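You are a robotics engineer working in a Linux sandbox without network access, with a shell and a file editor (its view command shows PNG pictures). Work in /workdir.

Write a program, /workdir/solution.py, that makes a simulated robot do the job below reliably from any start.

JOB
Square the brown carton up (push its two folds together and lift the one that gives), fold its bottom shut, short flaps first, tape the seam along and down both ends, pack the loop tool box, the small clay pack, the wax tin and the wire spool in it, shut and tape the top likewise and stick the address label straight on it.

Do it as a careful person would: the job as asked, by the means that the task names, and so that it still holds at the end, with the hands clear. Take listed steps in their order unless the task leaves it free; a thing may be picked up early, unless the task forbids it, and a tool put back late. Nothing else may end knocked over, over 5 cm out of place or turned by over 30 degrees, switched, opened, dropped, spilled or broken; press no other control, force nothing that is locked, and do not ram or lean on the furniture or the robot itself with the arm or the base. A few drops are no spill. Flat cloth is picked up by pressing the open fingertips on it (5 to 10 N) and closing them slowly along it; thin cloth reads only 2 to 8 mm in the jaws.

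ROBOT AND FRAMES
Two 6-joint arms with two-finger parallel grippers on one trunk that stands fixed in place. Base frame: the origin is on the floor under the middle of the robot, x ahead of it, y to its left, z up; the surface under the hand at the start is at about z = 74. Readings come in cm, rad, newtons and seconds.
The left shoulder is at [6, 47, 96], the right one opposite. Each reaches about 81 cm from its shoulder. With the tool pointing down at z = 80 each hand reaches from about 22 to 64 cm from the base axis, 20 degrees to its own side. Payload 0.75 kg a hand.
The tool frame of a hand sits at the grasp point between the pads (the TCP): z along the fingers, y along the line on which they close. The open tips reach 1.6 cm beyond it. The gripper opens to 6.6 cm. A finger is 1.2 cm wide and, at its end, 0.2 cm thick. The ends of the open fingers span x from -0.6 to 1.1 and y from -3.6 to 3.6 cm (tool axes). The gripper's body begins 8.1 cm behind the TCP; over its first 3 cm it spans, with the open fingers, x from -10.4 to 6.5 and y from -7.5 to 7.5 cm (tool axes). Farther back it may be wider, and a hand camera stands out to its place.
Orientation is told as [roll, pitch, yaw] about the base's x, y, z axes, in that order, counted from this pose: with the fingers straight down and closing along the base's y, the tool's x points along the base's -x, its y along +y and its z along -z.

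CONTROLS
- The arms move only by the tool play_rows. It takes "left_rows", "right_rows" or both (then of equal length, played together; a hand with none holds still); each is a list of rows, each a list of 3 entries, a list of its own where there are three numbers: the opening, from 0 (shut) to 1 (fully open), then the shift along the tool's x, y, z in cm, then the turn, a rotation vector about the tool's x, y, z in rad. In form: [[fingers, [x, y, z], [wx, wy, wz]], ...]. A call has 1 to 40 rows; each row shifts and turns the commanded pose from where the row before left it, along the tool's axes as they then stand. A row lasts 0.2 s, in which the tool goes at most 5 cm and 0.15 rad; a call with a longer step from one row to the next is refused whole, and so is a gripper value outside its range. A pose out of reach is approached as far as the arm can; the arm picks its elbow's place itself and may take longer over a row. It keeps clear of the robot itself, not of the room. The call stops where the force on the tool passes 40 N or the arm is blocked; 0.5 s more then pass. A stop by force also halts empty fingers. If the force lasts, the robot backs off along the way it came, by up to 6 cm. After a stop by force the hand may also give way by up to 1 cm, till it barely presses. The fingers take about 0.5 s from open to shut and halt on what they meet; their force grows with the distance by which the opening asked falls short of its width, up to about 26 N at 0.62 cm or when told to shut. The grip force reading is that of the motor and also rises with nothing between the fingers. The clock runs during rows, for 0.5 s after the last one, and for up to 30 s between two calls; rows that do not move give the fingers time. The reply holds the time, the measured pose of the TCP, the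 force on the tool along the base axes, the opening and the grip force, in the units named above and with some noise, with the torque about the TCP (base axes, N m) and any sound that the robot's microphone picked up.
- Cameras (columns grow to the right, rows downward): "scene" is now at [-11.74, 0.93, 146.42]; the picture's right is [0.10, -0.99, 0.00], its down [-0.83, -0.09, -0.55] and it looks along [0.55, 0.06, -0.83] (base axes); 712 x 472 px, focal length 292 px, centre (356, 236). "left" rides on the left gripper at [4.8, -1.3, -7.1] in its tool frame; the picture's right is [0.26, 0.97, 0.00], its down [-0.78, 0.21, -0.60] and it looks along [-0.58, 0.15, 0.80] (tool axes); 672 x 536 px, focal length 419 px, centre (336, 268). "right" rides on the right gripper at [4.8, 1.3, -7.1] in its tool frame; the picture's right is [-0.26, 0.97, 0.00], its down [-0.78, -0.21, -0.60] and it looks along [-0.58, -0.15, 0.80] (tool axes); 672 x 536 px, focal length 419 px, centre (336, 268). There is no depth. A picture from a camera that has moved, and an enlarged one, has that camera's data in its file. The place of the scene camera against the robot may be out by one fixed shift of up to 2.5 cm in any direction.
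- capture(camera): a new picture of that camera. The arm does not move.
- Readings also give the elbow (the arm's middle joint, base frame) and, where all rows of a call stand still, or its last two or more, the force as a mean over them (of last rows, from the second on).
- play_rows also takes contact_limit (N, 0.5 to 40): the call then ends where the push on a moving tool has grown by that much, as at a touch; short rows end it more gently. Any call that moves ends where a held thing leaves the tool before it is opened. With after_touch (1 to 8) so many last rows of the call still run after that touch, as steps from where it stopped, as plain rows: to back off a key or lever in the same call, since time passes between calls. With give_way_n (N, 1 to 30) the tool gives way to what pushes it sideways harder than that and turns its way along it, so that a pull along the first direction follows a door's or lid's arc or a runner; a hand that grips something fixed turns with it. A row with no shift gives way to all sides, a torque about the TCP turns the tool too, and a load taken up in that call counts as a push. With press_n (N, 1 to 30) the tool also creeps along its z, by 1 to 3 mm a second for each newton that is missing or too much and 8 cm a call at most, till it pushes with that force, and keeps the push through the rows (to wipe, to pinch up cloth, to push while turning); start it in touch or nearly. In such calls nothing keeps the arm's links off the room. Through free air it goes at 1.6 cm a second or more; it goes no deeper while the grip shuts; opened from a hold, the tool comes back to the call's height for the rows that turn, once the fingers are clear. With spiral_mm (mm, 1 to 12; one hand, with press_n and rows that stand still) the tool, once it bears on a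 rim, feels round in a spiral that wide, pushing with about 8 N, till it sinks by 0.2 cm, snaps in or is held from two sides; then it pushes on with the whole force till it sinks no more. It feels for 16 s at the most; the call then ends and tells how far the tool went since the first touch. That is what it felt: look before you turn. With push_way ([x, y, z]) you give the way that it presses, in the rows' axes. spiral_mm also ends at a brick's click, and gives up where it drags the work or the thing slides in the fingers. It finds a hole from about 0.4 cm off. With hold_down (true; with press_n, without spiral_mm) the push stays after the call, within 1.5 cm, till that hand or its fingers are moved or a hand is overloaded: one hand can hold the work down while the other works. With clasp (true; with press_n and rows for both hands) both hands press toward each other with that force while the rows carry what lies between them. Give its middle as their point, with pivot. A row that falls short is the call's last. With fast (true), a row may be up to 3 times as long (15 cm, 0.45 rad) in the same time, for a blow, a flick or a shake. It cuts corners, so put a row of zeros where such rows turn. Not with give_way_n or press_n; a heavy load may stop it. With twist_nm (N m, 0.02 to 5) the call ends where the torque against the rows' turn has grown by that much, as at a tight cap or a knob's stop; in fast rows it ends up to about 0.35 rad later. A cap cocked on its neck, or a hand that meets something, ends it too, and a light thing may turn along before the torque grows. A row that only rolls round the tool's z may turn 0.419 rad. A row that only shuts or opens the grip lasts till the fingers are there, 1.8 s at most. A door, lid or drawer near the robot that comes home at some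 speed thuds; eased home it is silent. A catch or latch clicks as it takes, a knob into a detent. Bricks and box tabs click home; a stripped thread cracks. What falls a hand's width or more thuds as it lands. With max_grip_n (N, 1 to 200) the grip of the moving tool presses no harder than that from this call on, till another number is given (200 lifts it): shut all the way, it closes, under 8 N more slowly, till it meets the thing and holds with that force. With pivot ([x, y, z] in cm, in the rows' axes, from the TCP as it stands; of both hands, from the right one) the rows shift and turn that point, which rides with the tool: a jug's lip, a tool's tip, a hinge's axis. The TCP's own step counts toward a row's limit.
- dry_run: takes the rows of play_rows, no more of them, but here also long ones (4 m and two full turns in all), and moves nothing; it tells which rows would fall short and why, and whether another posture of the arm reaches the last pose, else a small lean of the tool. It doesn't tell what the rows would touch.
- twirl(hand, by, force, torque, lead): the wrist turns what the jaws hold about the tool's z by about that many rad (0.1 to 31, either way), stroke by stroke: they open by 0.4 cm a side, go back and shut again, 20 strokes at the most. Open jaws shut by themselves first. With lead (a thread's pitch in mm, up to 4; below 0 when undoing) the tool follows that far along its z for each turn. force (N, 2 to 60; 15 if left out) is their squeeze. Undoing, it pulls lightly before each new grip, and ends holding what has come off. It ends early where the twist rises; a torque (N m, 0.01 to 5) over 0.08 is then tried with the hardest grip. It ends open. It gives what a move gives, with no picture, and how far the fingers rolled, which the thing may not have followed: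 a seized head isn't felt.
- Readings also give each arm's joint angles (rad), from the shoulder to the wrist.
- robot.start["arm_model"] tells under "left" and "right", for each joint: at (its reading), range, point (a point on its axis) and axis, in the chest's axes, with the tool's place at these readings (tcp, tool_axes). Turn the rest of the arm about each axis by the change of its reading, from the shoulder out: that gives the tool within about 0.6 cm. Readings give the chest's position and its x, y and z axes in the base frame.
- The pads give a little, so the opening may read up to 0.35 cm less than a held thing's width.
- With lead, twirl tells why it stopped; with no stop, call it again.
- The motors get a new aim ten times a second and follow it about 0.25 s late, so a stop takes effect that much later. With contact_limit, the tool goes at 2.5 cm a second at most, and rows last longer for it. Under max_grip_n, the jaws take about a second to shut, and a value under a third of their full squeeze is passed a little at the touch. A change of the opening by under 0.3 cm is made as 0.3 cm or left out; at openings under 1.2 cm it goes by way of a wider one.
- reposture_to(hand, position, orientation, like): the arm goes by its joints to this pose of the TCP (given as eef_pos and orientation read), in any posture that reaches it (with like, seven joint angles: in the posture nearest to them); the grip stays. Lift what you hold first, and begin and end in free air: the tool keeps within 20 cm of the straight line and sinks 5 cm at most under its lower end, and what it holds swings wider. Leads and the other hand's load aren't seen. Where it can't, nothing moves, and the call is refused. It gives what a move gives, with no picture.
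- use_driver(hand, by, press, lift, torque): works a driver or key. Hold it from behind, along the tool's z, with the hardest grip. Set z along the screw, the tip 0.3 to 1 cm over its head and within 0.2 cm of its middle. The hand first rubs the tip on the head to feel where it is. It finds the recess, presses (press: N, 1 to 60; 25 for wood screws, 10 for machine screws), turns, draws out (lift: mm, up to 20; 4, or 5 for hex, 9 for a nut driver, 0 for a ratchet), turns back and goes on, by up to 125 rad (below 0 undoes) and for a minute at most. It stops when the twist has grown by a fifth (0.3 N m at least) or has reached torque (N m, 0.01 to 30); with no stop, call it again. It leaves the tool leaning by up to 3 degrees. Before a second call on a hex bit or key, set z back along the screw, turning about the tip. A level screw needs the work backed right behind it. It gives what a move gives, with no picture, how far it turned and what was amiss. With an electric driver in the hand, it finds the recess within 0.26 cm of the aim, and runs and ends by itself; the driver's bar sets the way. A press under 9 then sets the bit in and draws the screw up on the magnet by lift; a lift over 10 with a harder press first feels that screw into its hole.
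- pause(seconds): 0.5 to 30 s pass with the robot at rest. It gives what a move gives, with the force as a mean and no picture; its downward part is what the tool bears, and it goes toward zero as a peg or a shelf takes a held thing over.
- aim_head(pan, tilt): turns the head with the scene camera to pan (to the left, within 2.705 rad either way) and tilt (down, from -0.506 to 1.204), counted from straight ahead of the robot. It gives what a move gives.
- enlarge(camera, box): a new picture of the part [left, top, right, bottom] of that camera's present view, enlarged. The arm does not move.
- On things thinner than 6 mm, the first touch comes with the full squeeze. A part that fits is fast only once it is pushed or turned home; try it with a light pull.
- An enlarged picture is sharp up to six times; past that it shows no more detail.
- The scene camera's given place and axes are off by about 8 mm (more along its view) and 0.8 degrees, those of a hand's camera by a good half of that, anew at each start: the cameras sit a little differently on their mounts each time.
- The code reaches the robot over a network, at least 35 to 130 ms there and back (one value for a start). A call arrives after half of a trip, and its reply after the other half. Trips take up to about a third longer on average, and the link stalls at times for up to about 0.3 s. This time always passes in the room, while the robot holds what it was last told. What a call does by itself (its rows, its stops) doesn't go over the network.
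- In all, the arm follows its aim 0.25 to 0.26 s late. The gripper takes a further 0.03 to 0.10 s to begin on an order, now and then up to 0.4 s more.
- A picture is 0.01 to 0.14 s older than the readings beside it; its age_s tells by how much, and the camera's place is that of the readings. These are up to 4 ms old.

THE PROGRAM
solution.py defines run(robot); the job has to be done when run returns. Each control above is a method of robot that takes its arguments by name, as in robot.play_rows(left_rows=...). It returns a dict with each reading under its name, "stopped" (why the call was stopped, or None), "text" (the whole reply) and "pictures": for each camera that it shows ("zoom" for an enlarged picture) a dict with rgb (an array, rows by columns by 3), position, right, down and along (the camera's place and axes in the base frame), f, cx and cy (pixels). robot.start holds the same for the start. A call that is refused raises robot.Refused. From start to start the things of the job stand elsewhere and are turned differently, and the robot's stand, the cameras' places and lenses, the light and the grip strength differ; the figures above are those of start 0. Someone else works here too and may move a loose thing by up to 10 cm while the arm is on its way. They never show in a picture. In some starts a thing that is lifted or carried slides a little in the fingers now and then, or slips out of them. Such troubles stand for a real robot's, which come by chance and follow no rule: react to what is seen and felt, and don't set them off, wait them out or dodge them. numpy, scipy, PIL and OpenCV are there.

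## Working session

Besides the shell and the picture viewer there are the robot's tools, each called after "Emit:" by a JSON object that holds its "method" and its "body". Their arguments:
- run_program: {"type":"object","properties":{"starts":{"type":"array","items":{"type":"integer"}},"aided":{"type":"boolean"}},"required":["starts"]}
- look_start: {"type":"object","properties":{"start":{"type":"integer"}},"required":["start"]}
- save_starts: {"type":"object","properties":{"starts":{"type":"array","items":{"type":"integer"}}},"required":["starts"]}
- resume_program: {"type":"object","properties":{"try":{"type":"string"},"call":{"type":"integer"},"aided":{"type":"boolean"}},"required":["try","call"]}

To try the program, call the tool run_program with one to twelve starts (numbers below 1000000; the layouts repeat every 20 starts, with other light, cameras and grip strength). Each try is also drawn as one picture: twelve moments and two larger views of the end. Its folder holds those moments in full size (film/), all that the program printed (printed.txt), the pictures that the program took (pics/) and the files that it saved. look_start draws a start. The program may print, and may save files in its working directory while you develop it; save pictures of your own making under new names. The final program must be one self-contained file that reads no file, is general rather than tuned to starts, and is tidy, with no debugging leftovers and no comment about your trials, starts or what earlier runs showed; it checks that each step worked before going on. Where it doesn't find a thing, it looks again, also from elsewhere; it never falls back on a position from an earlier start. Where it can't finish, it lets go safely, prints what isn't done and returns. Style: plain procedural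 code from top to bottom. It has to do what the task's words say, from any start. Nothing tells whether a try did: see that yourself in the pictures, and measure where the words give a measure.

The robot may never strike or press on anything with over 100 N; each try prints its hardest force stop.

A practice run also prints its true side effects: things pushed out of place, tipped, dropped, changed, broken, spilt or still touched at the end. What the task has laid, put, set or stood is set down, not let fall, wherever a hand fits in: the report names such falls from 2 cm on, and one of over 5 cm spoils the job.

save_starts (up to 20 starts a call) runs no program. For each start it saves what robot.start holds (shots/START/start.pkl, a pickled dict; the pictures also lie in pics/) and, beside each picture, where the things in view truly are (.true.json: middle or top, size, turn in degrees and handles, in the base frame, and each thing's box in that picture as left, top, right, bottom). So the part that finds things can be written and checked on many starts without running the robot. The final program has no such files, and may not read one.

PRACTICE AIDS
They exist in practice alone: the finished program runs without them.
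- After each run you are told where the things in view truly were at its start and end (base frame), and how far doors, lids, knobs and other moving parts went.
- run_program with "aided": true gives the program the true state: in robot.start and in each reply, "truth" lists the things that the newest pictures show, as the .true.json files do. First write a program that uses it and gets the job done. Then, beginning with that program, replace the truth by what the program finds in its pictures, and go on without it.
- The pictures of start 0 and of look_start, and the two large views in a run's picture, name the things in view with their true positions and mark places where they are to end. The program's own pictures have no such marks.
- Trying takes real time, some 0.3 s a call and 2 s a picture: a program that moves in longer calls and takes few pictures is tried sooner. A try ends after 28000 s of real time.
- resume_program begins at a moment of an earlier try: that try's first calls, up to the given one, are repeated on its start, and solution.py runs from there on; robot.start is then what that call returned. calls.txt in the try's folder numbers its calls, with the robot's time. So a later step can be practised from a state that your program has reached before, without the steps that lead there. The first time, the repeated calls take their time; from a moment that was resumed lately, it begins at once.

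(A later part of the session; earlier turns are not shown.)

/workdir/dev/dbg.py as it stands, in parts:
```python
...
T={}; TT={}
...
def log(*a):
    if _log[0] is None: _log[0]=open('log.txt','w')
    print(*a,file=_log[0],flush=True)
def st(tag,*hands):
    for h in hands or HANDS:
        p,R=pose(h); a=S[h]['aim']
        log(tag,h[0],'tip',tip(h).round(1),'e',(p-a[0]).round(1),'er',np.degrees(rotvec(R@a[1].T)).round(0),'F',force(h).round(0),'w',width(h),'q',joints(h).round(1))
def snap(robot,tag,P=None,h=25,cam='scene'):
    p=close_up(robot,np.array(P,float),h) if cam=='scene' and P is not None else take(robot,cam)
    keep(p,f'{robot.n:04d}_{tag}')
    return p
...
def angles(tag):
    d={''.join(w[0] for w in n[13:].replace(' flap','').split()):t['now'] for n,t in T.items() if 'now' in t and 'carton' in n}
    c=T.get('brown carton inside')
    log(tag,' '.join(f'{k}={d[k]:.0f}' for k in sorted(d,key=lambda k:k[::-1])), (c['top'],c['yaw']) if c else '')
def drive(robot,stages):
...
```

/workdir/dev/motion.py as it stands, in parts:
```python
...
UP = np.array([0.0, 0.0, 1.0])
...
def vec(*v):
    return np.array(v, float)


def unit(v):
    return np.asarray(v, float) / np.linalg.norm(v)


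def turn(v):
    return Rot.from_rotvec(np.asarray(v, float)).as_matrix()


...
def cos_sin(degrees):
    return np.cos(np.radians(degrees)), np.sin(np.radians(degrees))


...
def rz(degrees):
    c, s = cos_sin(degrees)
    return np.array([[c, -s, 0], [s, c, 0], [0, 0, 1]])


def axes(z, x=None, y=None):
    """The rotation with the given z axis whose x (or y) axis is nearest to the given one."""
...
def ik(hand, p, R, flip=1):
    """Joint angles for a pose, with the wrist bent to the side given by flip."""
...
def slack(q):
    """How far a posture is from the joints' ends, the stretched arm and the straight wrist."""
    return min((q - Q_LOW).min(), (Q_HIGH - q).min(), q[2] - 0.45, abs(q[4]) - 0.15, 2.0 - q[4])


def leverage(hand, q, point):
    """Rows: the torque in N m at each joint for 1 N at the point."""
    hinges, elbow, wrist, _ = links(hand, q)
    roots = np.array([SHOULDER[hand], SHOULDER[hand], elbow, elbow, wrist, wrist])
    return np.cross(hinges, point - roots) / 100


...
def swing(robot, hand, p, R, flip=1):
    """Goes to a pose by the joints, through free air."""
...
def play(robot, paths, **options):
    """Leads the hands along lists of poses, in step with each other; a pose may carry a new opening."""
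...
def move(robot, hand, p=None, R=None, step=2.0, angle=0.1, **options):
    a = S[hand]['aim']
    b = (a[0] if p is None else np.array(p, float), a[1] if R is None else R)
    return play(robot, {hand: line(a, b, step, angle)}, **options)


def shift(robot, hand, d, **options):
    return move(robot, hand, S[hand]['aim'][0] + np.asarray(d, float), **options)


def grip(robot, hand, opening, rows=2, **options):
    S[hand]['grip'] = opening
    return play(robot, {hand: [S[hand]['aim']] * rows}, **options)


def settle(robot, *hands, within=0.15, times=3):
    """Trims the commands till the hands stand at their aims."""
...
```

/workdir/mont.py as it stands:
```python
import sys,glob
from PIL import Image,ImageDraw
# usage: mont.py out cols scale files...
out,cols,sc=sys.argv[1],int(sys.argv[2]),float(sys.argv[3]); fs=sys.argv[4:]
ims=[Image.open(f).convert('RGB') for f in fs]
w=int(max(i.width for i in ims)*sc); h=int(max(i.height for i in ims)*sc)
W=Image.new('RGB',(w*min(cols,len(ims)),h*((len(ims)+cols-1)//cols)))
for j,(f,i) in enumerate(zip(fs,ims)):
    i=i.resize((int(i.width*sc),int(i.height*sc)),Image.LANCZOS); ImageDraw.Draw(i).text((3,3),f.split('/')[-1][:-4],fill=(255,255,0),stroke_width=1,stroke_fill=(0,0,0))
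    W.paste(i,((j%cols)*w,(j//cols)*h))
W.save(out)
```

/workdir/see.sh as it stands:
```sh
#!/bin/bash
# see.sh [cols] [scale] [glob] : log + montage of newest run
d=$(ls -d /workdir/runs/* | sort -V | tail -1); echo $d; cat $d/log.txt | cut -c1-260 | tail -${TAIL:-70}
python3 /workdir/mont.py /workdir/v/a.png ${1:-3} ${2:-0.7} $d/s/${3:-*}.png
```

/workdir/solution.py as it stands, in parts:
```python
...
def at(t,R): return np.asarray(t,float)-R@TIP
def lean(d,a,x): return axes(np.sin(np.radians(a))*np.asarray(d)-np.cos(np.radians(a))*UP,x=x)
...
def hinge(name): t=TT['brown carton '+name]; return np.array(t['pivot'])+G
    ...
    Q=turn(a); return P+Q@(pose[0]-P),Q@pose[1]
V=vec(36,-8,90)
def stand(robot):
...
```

View /workdir/v/a.png

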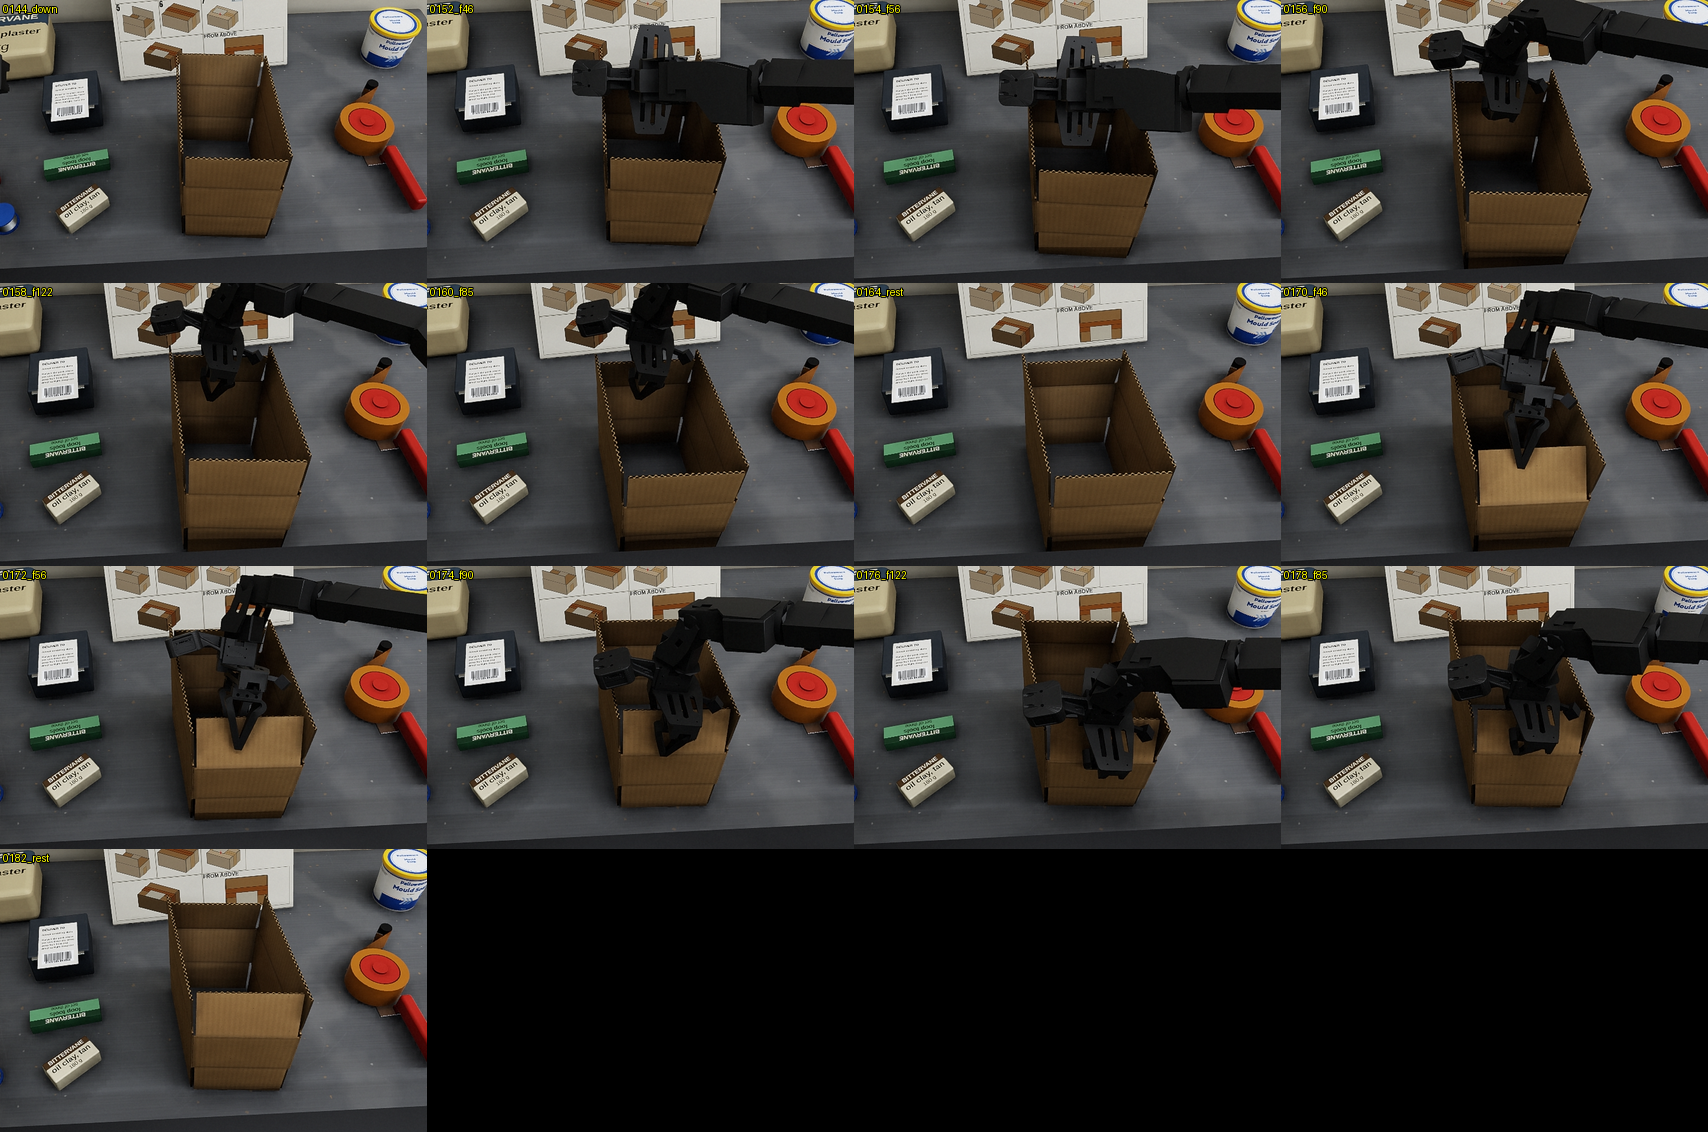

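```bash
cd /workdir
python3 - <<'EOF'
s=open('/workdir/solution.py').read()
s=s[:s.index('V=vec(36')]+'''V=vec(36,-12,90)
def frame():
    b,f=hinge('back bottom flap'),hinge('front bottom flap'); ax=np.array(TT['brown carton back bottom flap']['axis'])
    u=unit(ax*[1,1,0]*np.sign(ax[1])); return (b+f)/2,u,np.cross(u,UP)
def stand(robot):
    swing(robot,'left',PARK['left'],DOWN)
    t=T['brown carton back bottom flap']; e=S['e']; n=S['n']
    B=turn(-e*np.radians(15))
    P=np.array(t['pivot'])+G-B@n*5.6+1.5*e
    R=B@axes(rz(35)@n,y=UP)
    grip(robot,'right',.9)
    yaw=-75-np.degrees(np.arctan2(e[1],e[0])); goal=vec(37,-13,99)+rz(15)@vec(7.5,-1.5,0)
    def path(s):
        Q=rz(yaw*s)@turn(-e*np.radians(75)*s); return P+(goal-P)*s+9*np.sin(np.pi*s**.7)*UP,Q@R
    log([ik('right',*path(s)) for s in (0,.5,1)])
    swing(robot,'right',P-7*R[:,2]+8*UP,R); move(robot,'right',P-7*R[:,2])
    move(robot,'right',P,step=1); settle(robot,'right'); grip(robot,'right',0,4)
    play(robot,{'right':[path(s) for s in np.linspace(0,1,25)[1:]]})
    shift(robot,'right',-2.2*UP,step=.5); st('down','right')
    snap(robot,'down',V,24); angles('down'); log(frame())
def sweep(robot,hand,Hh,d,keys,R,tag):
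    def arc(a,r):
        c,s=cos_sin(a); return at(Hh+(r*s-.7*c)*d+(r*c+.6*s)*UP,R),R
    p,_=arc(*keys[0]); log('slack',[slack(ik(hand,*arc(*k))).round(2) for k in keys],ik(hand,p,R))
    swing(robot,hand,p+4*UP-5*R[:,2],R); move(robot,hand,p,R); settle(robot,hand)
    for a,b in zip(keys,keys[1:]):
        play(robot,{hand:[arc(*k) for k in np.linspace(a,b,int(abs(a[0]-b[0])/6)+2)[1:]]}); st(b,hand); snap(robot,f'{tag}{b[0]}',V,22); angles(b[0])
SK=[(-15,5.8),(30,5.6),(90,4.5),(122,4),(80,4)]
def short1(robot):
    c,u,v=frame(); S['left']['grip']=.9
    sweep(robot,'left',c+11*u+1.8*v-.4*UP,-u,SK,lean(-u,40,u),'l')
    shift(robot,'left',4*UP+8*u); snap(robot,'rest',V,22); angles('rest')
def pinch(robot,hand,P,R):
    S[hand]['grip']=.5; log('pinch',ik(hand,P,R))
    swing(robot,hand,P-6*R[:,2]+2*UP,R); move(robot,hand,P,R,step=1); settle(robot,hand); grip(robot,hand,0,4); st('pinch',hand)
def let_go(robot,hand):
    grip(robot,hand,.5,3); shift(robot,hand,-6*S[hand]['aim'][1][:,2]+2*UP)
def short2(robot):
    c,u,v=frame()
    pinch(robot,'left',c-7.65*v+6*u+5.8*UP,lean(-u,40,u))
    let_go(robot,'right'); S['right']['grip']=.9
    sweep(robot,'right',c-11*u-1.8*v-.4*UP,u,SK,lean(u,40,-u),'r')
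    shift(robot,'right',4*UP-8*u); snap(robot,'rest',V,22); angles('rest')
def run(robot): drive(robot,[calib,drag,sq1,sq2,sq3,stand,short1,short2])
'''
open('/workdir/solution.py','w').write(s)
EOF
echo "031_start6 sq3" > resume.txt
```

```text
(no output)
```

Emit:
{"method": "resume_program", "body": {"try": "031_start6", "call": 133, "aided": true}}

```text
start 6: the program ran to its end; ended at 173 s after 1 calls; force stops 0; side effects: none; picture: runs/034_start6/film.png
truly, at the start (base frame, cm): brown carton middle [43.0, -10.7, 74.2], turned -80.0 degrees; loop tool box middle [42.2, 18.3, 75.2], turned 100.0 degrees; brown carton inside top [38.9, -11.4, 81.8], turned -80.0 degrees; small clay pack middle [31.9, 14.1, 75.6], turned -54.0 degrees; wax tin middle [39.5, 36.2, 75.3], turned -137.0 degrees; wire spool middle [30.4, 30.6, 75.7], turned 36.0 degrees; address label middle [55.0, 20.1, 81.5], turned -83.0 degrees; brown carton left bottom flap middle [34.3, -8.7, 74.8], turned to 0.0 degrees (shut 90.0, open 0.0); lid middle [41.0, 47.5, 84.6], turned -90.0 degrees; brown carton front bottom flap middle [34.5, -12.2, 74.2], turned to 0.0 degrees (shut 90.0, open 0.0); brown carton left wall middle [42.4, -7.2, 74.8], turned to 2.0 degrees (shut 90.0, open 0.0); brown carton left top flap middle [50.5, -5.8, 74.8], turned to 0.0 degrees (shut 90.0, open 0.0); brown carton front top flap middle [51.5, -9.2, 74.2], turned to 0.0 degrees (shut 90.0, open 0.0); shellac tub middle [41.0, 47.5, 79.4], turned -90.0 degrees; brown carton back bottom flap middle [37.1, -27.0, 75.1], turned to 0.0 degrees (shut 90.0, open 0.0); brown carton back wall middle [45.6, -25.5, 75.1], turned to 178.0 degrees (shut 90.0, open 0.0)
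truly, at the end (base frame, cm): brown carton middle [35.8, -5.1, 74.2], turned -82.0 degrees; loop tool box middle [42.2, 18.4, 75.2], turned 100.0 degrees; small clay pack middle [32.0, 16.1, 75.6], turned -51.0 degrees; wax tin middle [39.5, 36.2, 75.3], turned -137.0 degrees; wire spool middle [30.4, 30.6, 75.7], turned 36.0 degrees; address label middle [55.0, 20.1, 81.5], turned -83.0 degrees; lid middle [41.0, 47.5, 84.6], turned -90.0 degrees; lid middle [41.0, -67.0, 84.6], turned -90.0 degrees; shellac tub middle [41.0, 47.5, 79.4], turned -90.0 degrees; clay slip tub middle [41.0, -67.0, 79.4], turned -90.0 degrees; red tape gun middle [43.4, -43.3, 76.9], turned 5.0 degrees
truly, parts that move: brown carton left bottom flap turns from 90 (shut) to 0 (open) degrees: 0 at the start, 0 to 0 on the way, 0 at the end; brown carton front bottom flap turns from 90 (shut) to 0 (open) degrees: 0 at the start, 0 to 0 on the way, 0 at the end; brown carton left wall turns from 90 (shut) to 0 (open) degrees: 2 at the start, 2 to 86.3 on the way, 86.3 at the end; brown carton left top flap turns from 90 (shut) to 0 (open) degrees: 0 at the start, 0 to 0.4 on the way, 0.4 at the end; brown carton front top flap turns from 90 (shut) to 0 (open) degrees: 0 at the start, 0 to 0 on the way, 0 at the end; brown carton back bottom flap turns from 90 (shut) to 0 (open) degrees: 0 at the start, 0 to 0 on the way, 0 at the end; brown carton back wall turns from 90 (shut) to 0 (open) degrees: 178 at the start, 93.7 to 178 on the way, 93.7 at the end; brown carton back top flap turns from 90 (shut) to 0 (open) degrees: 0 at the start, 0 to 0 on the way, 0 at the end
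EXC Traceback (most recent call last):
  File "/workdir/dev/dbg.py", line 52, in drive
    s(robot)
    ~^^^^^^^
  File "solution.py", line 30, in stand
    t=T['brown carton back bottom flap']; e=S['e']; n=S['n']
      ~^^^^^^^^^^^^^^^^^^^^^^^^^^^^^^^^^
KeyError: 'brown carton back bottom flap'
```

```bash
cd /workdir && ./see.sh 4 0.6
```

```text
/workdir/runs/034_start6
Traceback (most recent call last):
  File "/workdir/dev/dbg.py", line 52, in drive
    s(robot)
    ~^^^^^^^
  File "solution.py", line 30, in stand
    t=T['brown carton back bottom flap']; e=S['e']; n=S['n']
      ~^^^^^^^^^^^^^^^^^^^^^^^^^^^^^^^^^
KeyError: 'brown carton back bottom flap'
Traceback (most recent call last):
  File "/workdir/mont.py", line 5, in <module>
    ims=[Image.open(f).convert('RGB') for f in fs]
         ~~~~~~~~~~^^^
FileNotFoundError: [Errno 2] No such file or directory: '/workdir/runs/034_start6/s/*.png'
```

View /workdir/v/a.png

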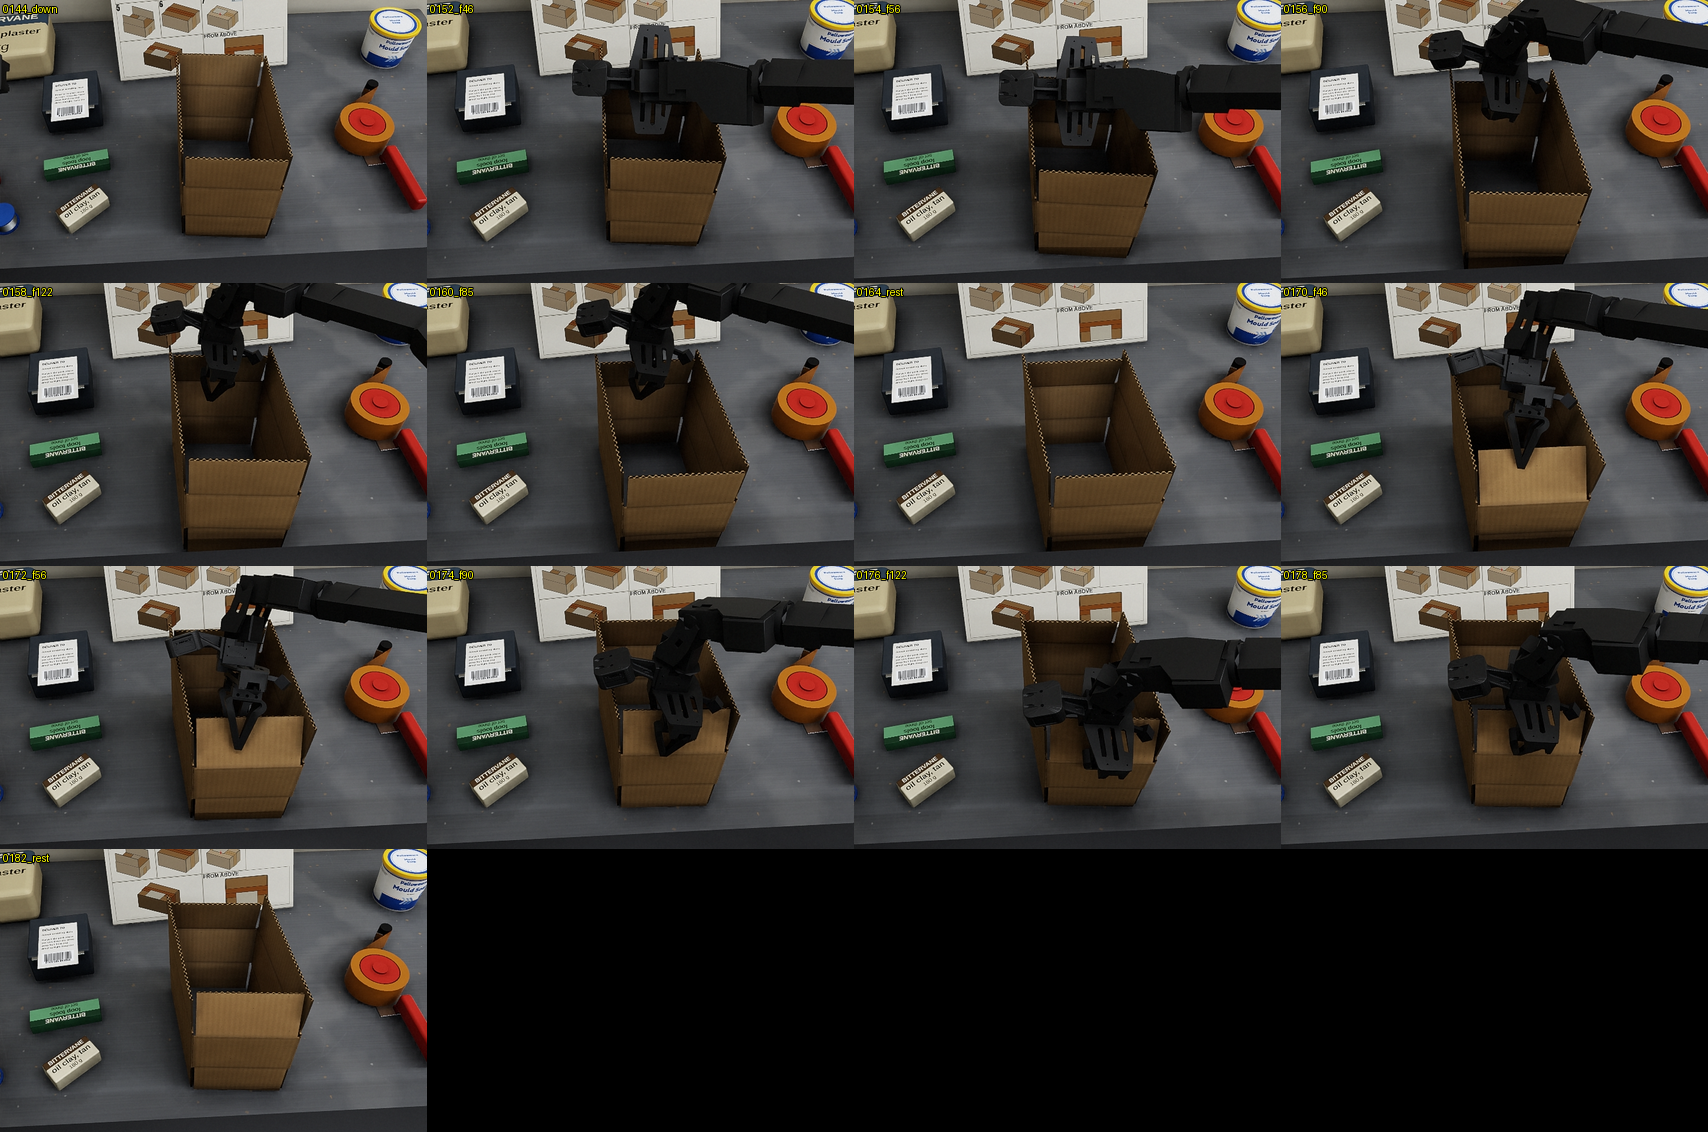

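```bash
cd /workdir && sed -i "s/t=T\['brown carton back bottom flap'\]/t=TT['brown carton back bottom flap']/" solution.py && sed -i 's#^python3 /workdir/mont.py#rm -f /workdir/v/a.png; python3 /workdir/mont.py#' see.sh
```

```text
(no output)
```

Emit:
{"method": "resume_program", "body": {"try": "031_start6", "call": 133, "aided": true}}

```text
start 6: the program ran to its end; ended at 230 s after 42 calls; force stops 0; side effects: none; picture: runs/035_start6/film.png
truly, at the start (base frame, cm): brown carton middle [43.0, -10.7, 74.2], turned -80.0 degrees; loop tool box middle [42.2, 18.3, 75.2], turned 100.0 degrees; brown carton inside top [38.9, -11.4, 81.8], turned -80.0 degrees; small clay pack middle [31.9, 14.1, 75.6], turned -54.0 degrees; wax tin middle [39.5, 36.2, 75.3], turned -137.0 degrees; wire spool middle [30.4, 30.6, 75.7], turned 36.0 degrees; address label middle [55.0, 20.1, 81.5], turned -83.0 degrees; brown carton left bottom flap middle [34.3, -8.7, 74.8], turned to 0.0 degrees (shut 90.0, open 0.0); lid middle [41.0, 47.5, 84.6], turned -90.0 degrees; brown carton front bottom flap middle [34.5, -12.2, 74.2], turned to 0.0 degrees (shut 90.0, open 0.0); brown carton left wall middle [42.4, -7.2, 74.8], turned to 2.0 degrees (shut 90.0, open 0.0); brown carton left top flap middle [50.5, -5.8, 74.8], turned to 0.0 degrees (shut 90.0, open 0.0); brown carton front top flap middle [51.5, -9.2, 74.2], turned to 0.0 degrees (shut 90.0, open 0.0); shellac tub middle [41.0, 47.5, 79.4], turned -90.0 degrees; brown carton back bottom flap middle [37.1, -27.0, 75.1], turned to 0.0 degrees (shut 90.0, open 0.0); brown carton back wall middle [45.6, -25.5, 75.1], turned to 178.0 degrees (shut 90.0, open 0.0)
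truly, at the end (base frame, cm): brown carton middle [40.6, -9.5, 86.4], turned -135.0 degrees; loop tool box middle [42.2, 18.4, 75.2], turned 100.0 degrees; brown carton inside top [45.9, -15.0, 90.6], turned -135.0 degrees; small clay pack middle [32.0, 16.1, 75.6], turned -51.0 degrees; wax tin middle [39.5, 36.2, 75.3], turned -137.0 degrees; wire spool middle [30.4, 30.6, 75.7], turned 36.0 degrees; address label middle [55.0, 20.1, 81.5], turned -83.0 degrees; brown carton right bottom flap middle [36.6, -23.9, 94.6], turned to 1.5 degrees (shut 90.0, open 0.0); brown carton right wall middle [36.5, -24.0, 86.4], turned to 75.8 degrees (shut 90.0, open 0.0); brown carton front bottom flap middle [40.6, -9.6, 95.0], turned to 1.0 degrees (shut 90.0, open 0.0); brown carton back bottom flap middle [48.4, -22.7, 95.0], turned to 0.3 degrees (shut 90.0, open 0.0); brown carton right top flap middle [36.5, -23.9, 78.2], turned to 0.3 degrees (shut 90.0, open 0.0); brown carton back wall middle [48.4, -22.7, 86.4], turned to 104.2 degrees (shut 90.0, open 0.0); brown carton front top flap middle [40.6, -9.6, 77.8], turned to 1.3 degrees (shut 90.0, open 0.0); brown carton back top flap middle [48.4, -22.7, 77.8], turned to 0.5 degrees (shut 90.0, open 0.0); brown carton left bottom flap middle [52.4, -8.4, 94.6], turned to 1.2 degrees (shut 90.0, open 0.0)
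truly, parts that move: brown carton left bottom flap turns from 90 (shut) to 0 (open) degrees: 0 at the start, 0 to 8.1 on the way, 1.2 at the end; brown carton front bottom flap turns from 90 (shut) to 0 (open) degrees: 0 at the start, 0 to 1.1 on the way, 1 at the end; brown carton left wall turns from 90 (shut) to 0 (open) degrees: 2 at the start, 2 to 112 on the way, 76.4 at the end; brown carton left top flap turns from 90 (shut) to 0 (open) degrees: 0 at the start, 0 to 0.5 on the way, 0.4 at the end; brown carton front top flap turns from 90 (shut) to 0 (open) degrees: 0 at the start, 0 to 4.4 on the way, 1.3 at the end; brown carton back bottom flap turns from 90 (shut) to 0 (open) degrees: 0 at the start, -8.7 to 0.3 on the way, 0.3 at the end; brown carton back wall turns from 90 (shut) to 0 (open) degrees: 178 at the start, 68 to 178 on the way, 104.2 at the end; brown carton back top flap turns from 90 (shut) to 0 (open) degrees: 0 at the start, 0 to 0.5 on the way, 0.5 at the end
```

```bash
cd /workdir && ./see.sh 4 0.6
```

```text
/workdir/runs/035_start6
[array([ 1.28,  0.29,  2.47, -2.56,  1.03, -1.63]), array([ 0.8 , -0.07,  1.98,  0.5 ,  0.43,  1.58]), array([0.51, 0.44, 1.31, 0.62, 1.28, 1.68])]
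  [143] TEXT ['right hand out of reach, approached as far as the arm can: row 8 (row 8: joint 6 at its end (1 is at the shoulder); short by 0.3 cm and 0.087 rad)']
down r tip [ 32.8  -8.1 101.2] e [-0.   0.2  2.3] er [ 2. -1.  0.] F [ 1. -0.  1.] w 0.24 q [ 1.  -0.1  2.2 -2.5  0.1 -1.7]
down bb=-0 fb=1 lb=0 rb=0 bt=0 rt=0 bw=94 lw=86 rw=86 ([31.1, -6.2, 92.1], -79.0)
(array([31.75, -6.55, 92.45]), array([-0.2 ,  0.98,  0.  ]), array([ 0.98,  0.2 , -0.  ]))
== done stand call 145 t 189.7
slack [np.float64(0.46), np.float64(0.46), np.float64(0.35), np.float64(0.3), np.float64(0.37)] [ 0.88  0.04  1.93  0.55  0.61 -0.85]
(30, 5.6) l tip [32.2  3.  97. ] e [ 0.4  0.5 -0.2] er [ 1. -0.  0.] F [-3. 12. -0.] w 5.92 q [ 0.9  0.2  1.8  0.5  0.6 -0.8]
30 bb=-0 fb=1 lb=5 rb=0 bt=0 lt=0 bw=82 lw=98 rw=98 ([32.1, -10.9, 91.9], -85.0)
(90, 4.5) l tip [33.3  0.9 93.6] e [1.1 0.7 1. ] er [-1. -1.  1.] F [ 1. 12. 11.] w 5.97 q [ 0.9  0.3  1.8  0.5  0.5 -0.8]
90 bb=-2 fb=1 lb=8 rb=0 bt=0 lt=0 bw=72 lw=108 rw=108 ([32.1, -15.3, 92.3], -91.0)
(122, 4) l tip [33.2  0.8 92.7] e [ 1.1 -0.1  2.2] er [-2. -2.  0.] F [ 1.  6. 17.] w 5.93 q [ 0.9  0.3  1.8  0.7  0.4 -0.9]
122 bb=-3 fb=1 lb=6 rb=0 bt=0 ft=4 lt=0 bw=69 lw=111 ([32.2, -16.2, 92.1], -91.0)
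(80, 4) l tip [32.7  1.2 93. ] e [ 0.6  0.3 -0.3] er [ 1. -0.  0.] F [ 2.  3. -2.] w 5.97 q [ 0.9  0.3  1.8  0.5  0.5 -0.8]
80 bb=-2 fb=1 lb=7 rb=0 bt=0 ft=3 lt=0 bw=68 lw=112 ([31.8, -16.0, 92.2], -90.0)
rest bb=-2 fb=1 lb=1 rb=0 bt=0 lt=0 bw=70 lw=110 rw=110 ([31.6, -15.0, 92.0], -91.0)
== done short1 call 157 t 205.0
pinch [ 1.14  0.35  1.54  0.48  0.66 -0.75]
pinch l tip [24.4 -7.1 95.9] e [ 0.  -0.2 -0. ] er [-0. -0. -0.] F [-1.  3.  1.] w 0.0 q [ 1.1  0.4  1.5  0.5  0.7 -0.8]
  [163] TEXT ['right hand out of reach, approached as far as the arm can: row 3 (row 3: joint 6 at its end (1 is at the shoulder); short by 1.8 cm and 0.035 rad)']
slack [np.float64(0.81), np.float64(0.75), np.float64(0.59), np.float64(0.55), np.float64(0.62)] [ 0.33 -0.26  2.29  0.8   1.01 -1.63]
(30, 5.6) r tip [ 29.9 -21.2  96.4] e [-0.1 -0.1  0.1] er [-0. -0.  0.] F [-4. -3. -1.] w 5.93 q [ 0.5 -0.2  2.2  0.8  0.9 -1.5]
30 bb=0 fb=1 lb=1 rb=1 bt=0 ft=1 rt=0 bw=104 rw=76 ([44.4, -16.4, 90.6], -132.0)
(90, 4.5) r tip [ 30.1 -18.7  91.8] e [0.1 0.  0.1] er [-0. -0. -0.] F [ 2. -1.  3.] w 5.95 q [ 0.6 -0.1  2.3  0.9  0.7 -1.6]
90 bb=0 fb=1 lb=1 rb=2 bt=0 ft=1 rt=0 bw=104 rw=76 ([45.9, -15.0, 90.6], -135.0)
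(122, 4) r tip [ 30.1 -19.4  89.5] e [0.1 0.  0. ] er [ 0. -0.  0.] F [2. 0. 3.] w 5.95 q [ 0.5 -0.   2.3  1.   0.7 -1.8]
122 bb=0 fb=1 lb=1 rb=2 bt=0 ft=1 rt=0 bw=104 rw=76 ([45.9, -15.0, 90.6], -135.0)
(80, 4) r tip [ 30.  -19.4  92.2] e [ 0.   0.  -0.2] er [-0.  0.  0.] F [-1.  1. -4.] w 5.95 q [ 0.5 -0.1  2.3  0.9  0.8 -1.6]
80 bb=0 fb=1 lb=1 rb=2 bt=0 ft=1 rt=0 bw=104 rw=76 ([45.9, -15.0, 90.6], -135.0)
rest bb=0 fb=1 lb=1 rb=2 bt=0 ft=1 rt=0 bw=104 rw=76 ([45.9, -15.0, 90.6], -135.0)
== done short2 call 175 t 230.2
```

View /workdir/v/a.png

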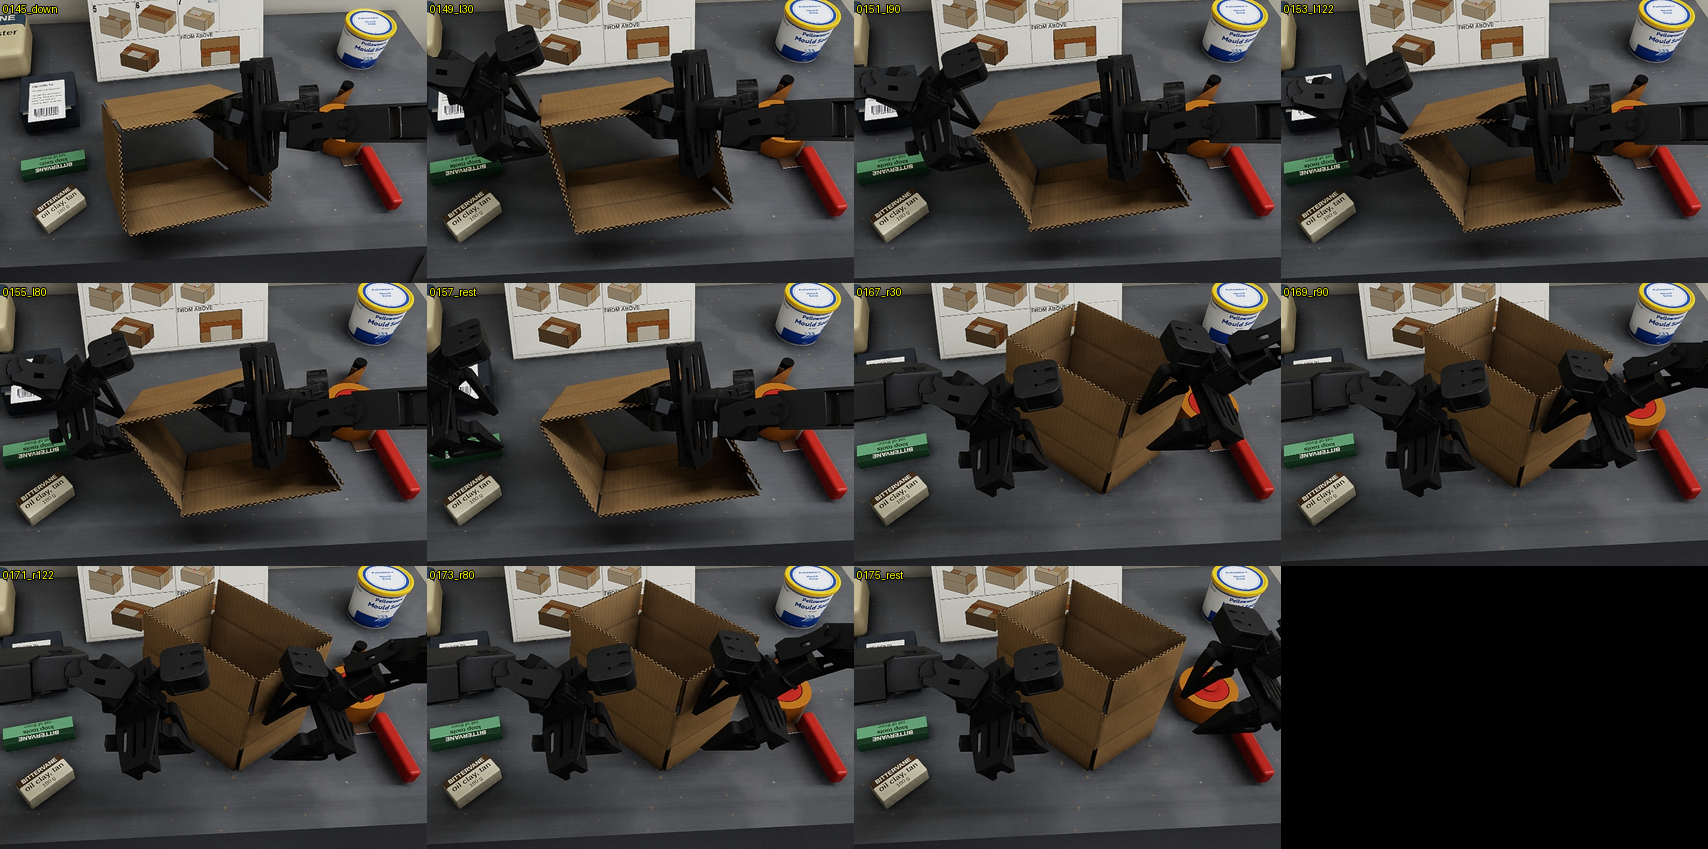

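```bash
cd /workdir && python3 - <<'EOF'
s=open('/workdir/dev/motion.py').read()
s=s.replace('''def leverage(''','''def ease(hand, path, flip=1):
    """The least slack along a path; below zero also where the wrist would have to spin round."""
    q = np.array([ik(hand, *point[:2], flip) for point in path])
    return min(min(slack(a) for a in q), 1 - np.abs(np.diff(q, axis=0)).max(initial=0))


def leverage(''')
open('/workdir/dev/motion.py','w').write(s)
s=open('/workdir/solution.py').read()
s=s.replace("R=B@axes(rz(35)@n,y=UP)","R=B@axes(n,x=-e)").replace("log([ik('right',*path(s)) for s in (0,.5,1)])","ok=ease('right',[path(s) for s in np.linspace(0,1,25)]); log(ok,[ik('right',*path(s)) for s in (0,.5,1)]); assert ok>0")
s=s.replace("lean(-u,40,u),'l')","lean(-u,40,-u),'l')").replace("lean(u,40,-u),'r')","lean(u,40,u),'r')").replace("lean(-u,40,u))","lean(-u,40,-u))")
open('/workdir/solution.py','w').write(s)
EOF
cat > /tmp/t.py <<'EOF'
import sys; sys.path.insert(0,'/workdir/dev')
from dbg import *
e=rz(-82)[:,0]; n=rz(-82)[:,1]; B=turn(-e*np.radians(15)); P=vec(27.5,-8,90.8)
for tilt in (-20,0,10):
  for sx in (1,-1):
    R=B@axes(rz(tilt)@n,x=-e*sx); goal=vec(37,-13,99)+rz(15)@vec(7.5,-1.5,0)
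    def path(s):
        Q=rz(7*s)@turn(-e*np.radians(75)*s); return P+(goal-P)*s+9*np.sin(np.pi*s**.7)*UP,Q@R
    print(tilt,sx,ease('right',[path(s) for s in np.linspace(0,1,25)]),[ik('right',*path(s)) for s in (0,.5,1)])
EOF
python3 /tmp/t.py
```

```text
-20 1 -5.199301261338846 [array([ 1.51,  0.62,  1.75, -1.29,  1.51, -2.43]), array([ 1.17,  0.32,  1.4 , -0.74,  1.42,  2.77]), array([ 0.84,  0.8 ,  0.61, -0.31,  1.92,  2.07])]
-20 -1 0.07935002063256968 [array([ 1.51,  0.62,  1.75, -1.29,  1.51,  0.71]), array([ 1.17,  0.32,  1.4 , -0.74,  1.42, -0.37]), array([ 0.84,  0.8 ,  0.61, -0.31,  1.92, -1.07])]
0 1 -5.170297990964288 [array([ 1.5 ,  0.46,  2.05, -1.58,  1.24, -2.23]), array([ 1.08,  0.12,  1.65, -0.59,  1.01,  2.68]), array([ 0.73,  0.6 ,  0.92, -0.  ,  1.62,  2.04])]
0 -1 0.37803500142066526 [array([ 1.5 ,  0.46,  2.05, -1.58,  1.24,  0.91]), array([ 1.08,  0.12,  1.65, -0.59,  1.01, -0.46]), array([ 0.73,  0.6 ,  0.92, -0.  ,  1.62, -1.1 ])]
10 1 -5.1376646931628756 [array([ 1.47,  0.4 ,  2.18, -1.79,  1.13, -2.09]), array([ 1.02,  0.04,  1.76, -0.46,  0.8 ,  2.57]), array([0.67, 0.53, 1.05, 0.16, 1.5 , 1.97])]
10 -1 0.5043535036042852 [array([ 1.47,  0.4 ,  2.18, -1.79,  1.13,  1.05]), array([ 1.02,  0.04,  1.76, -0.46,  0.8 , -0.58]), array([ 0.67,  0.53,  1.05,  0.16,  1.5 , -1.17])]
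```

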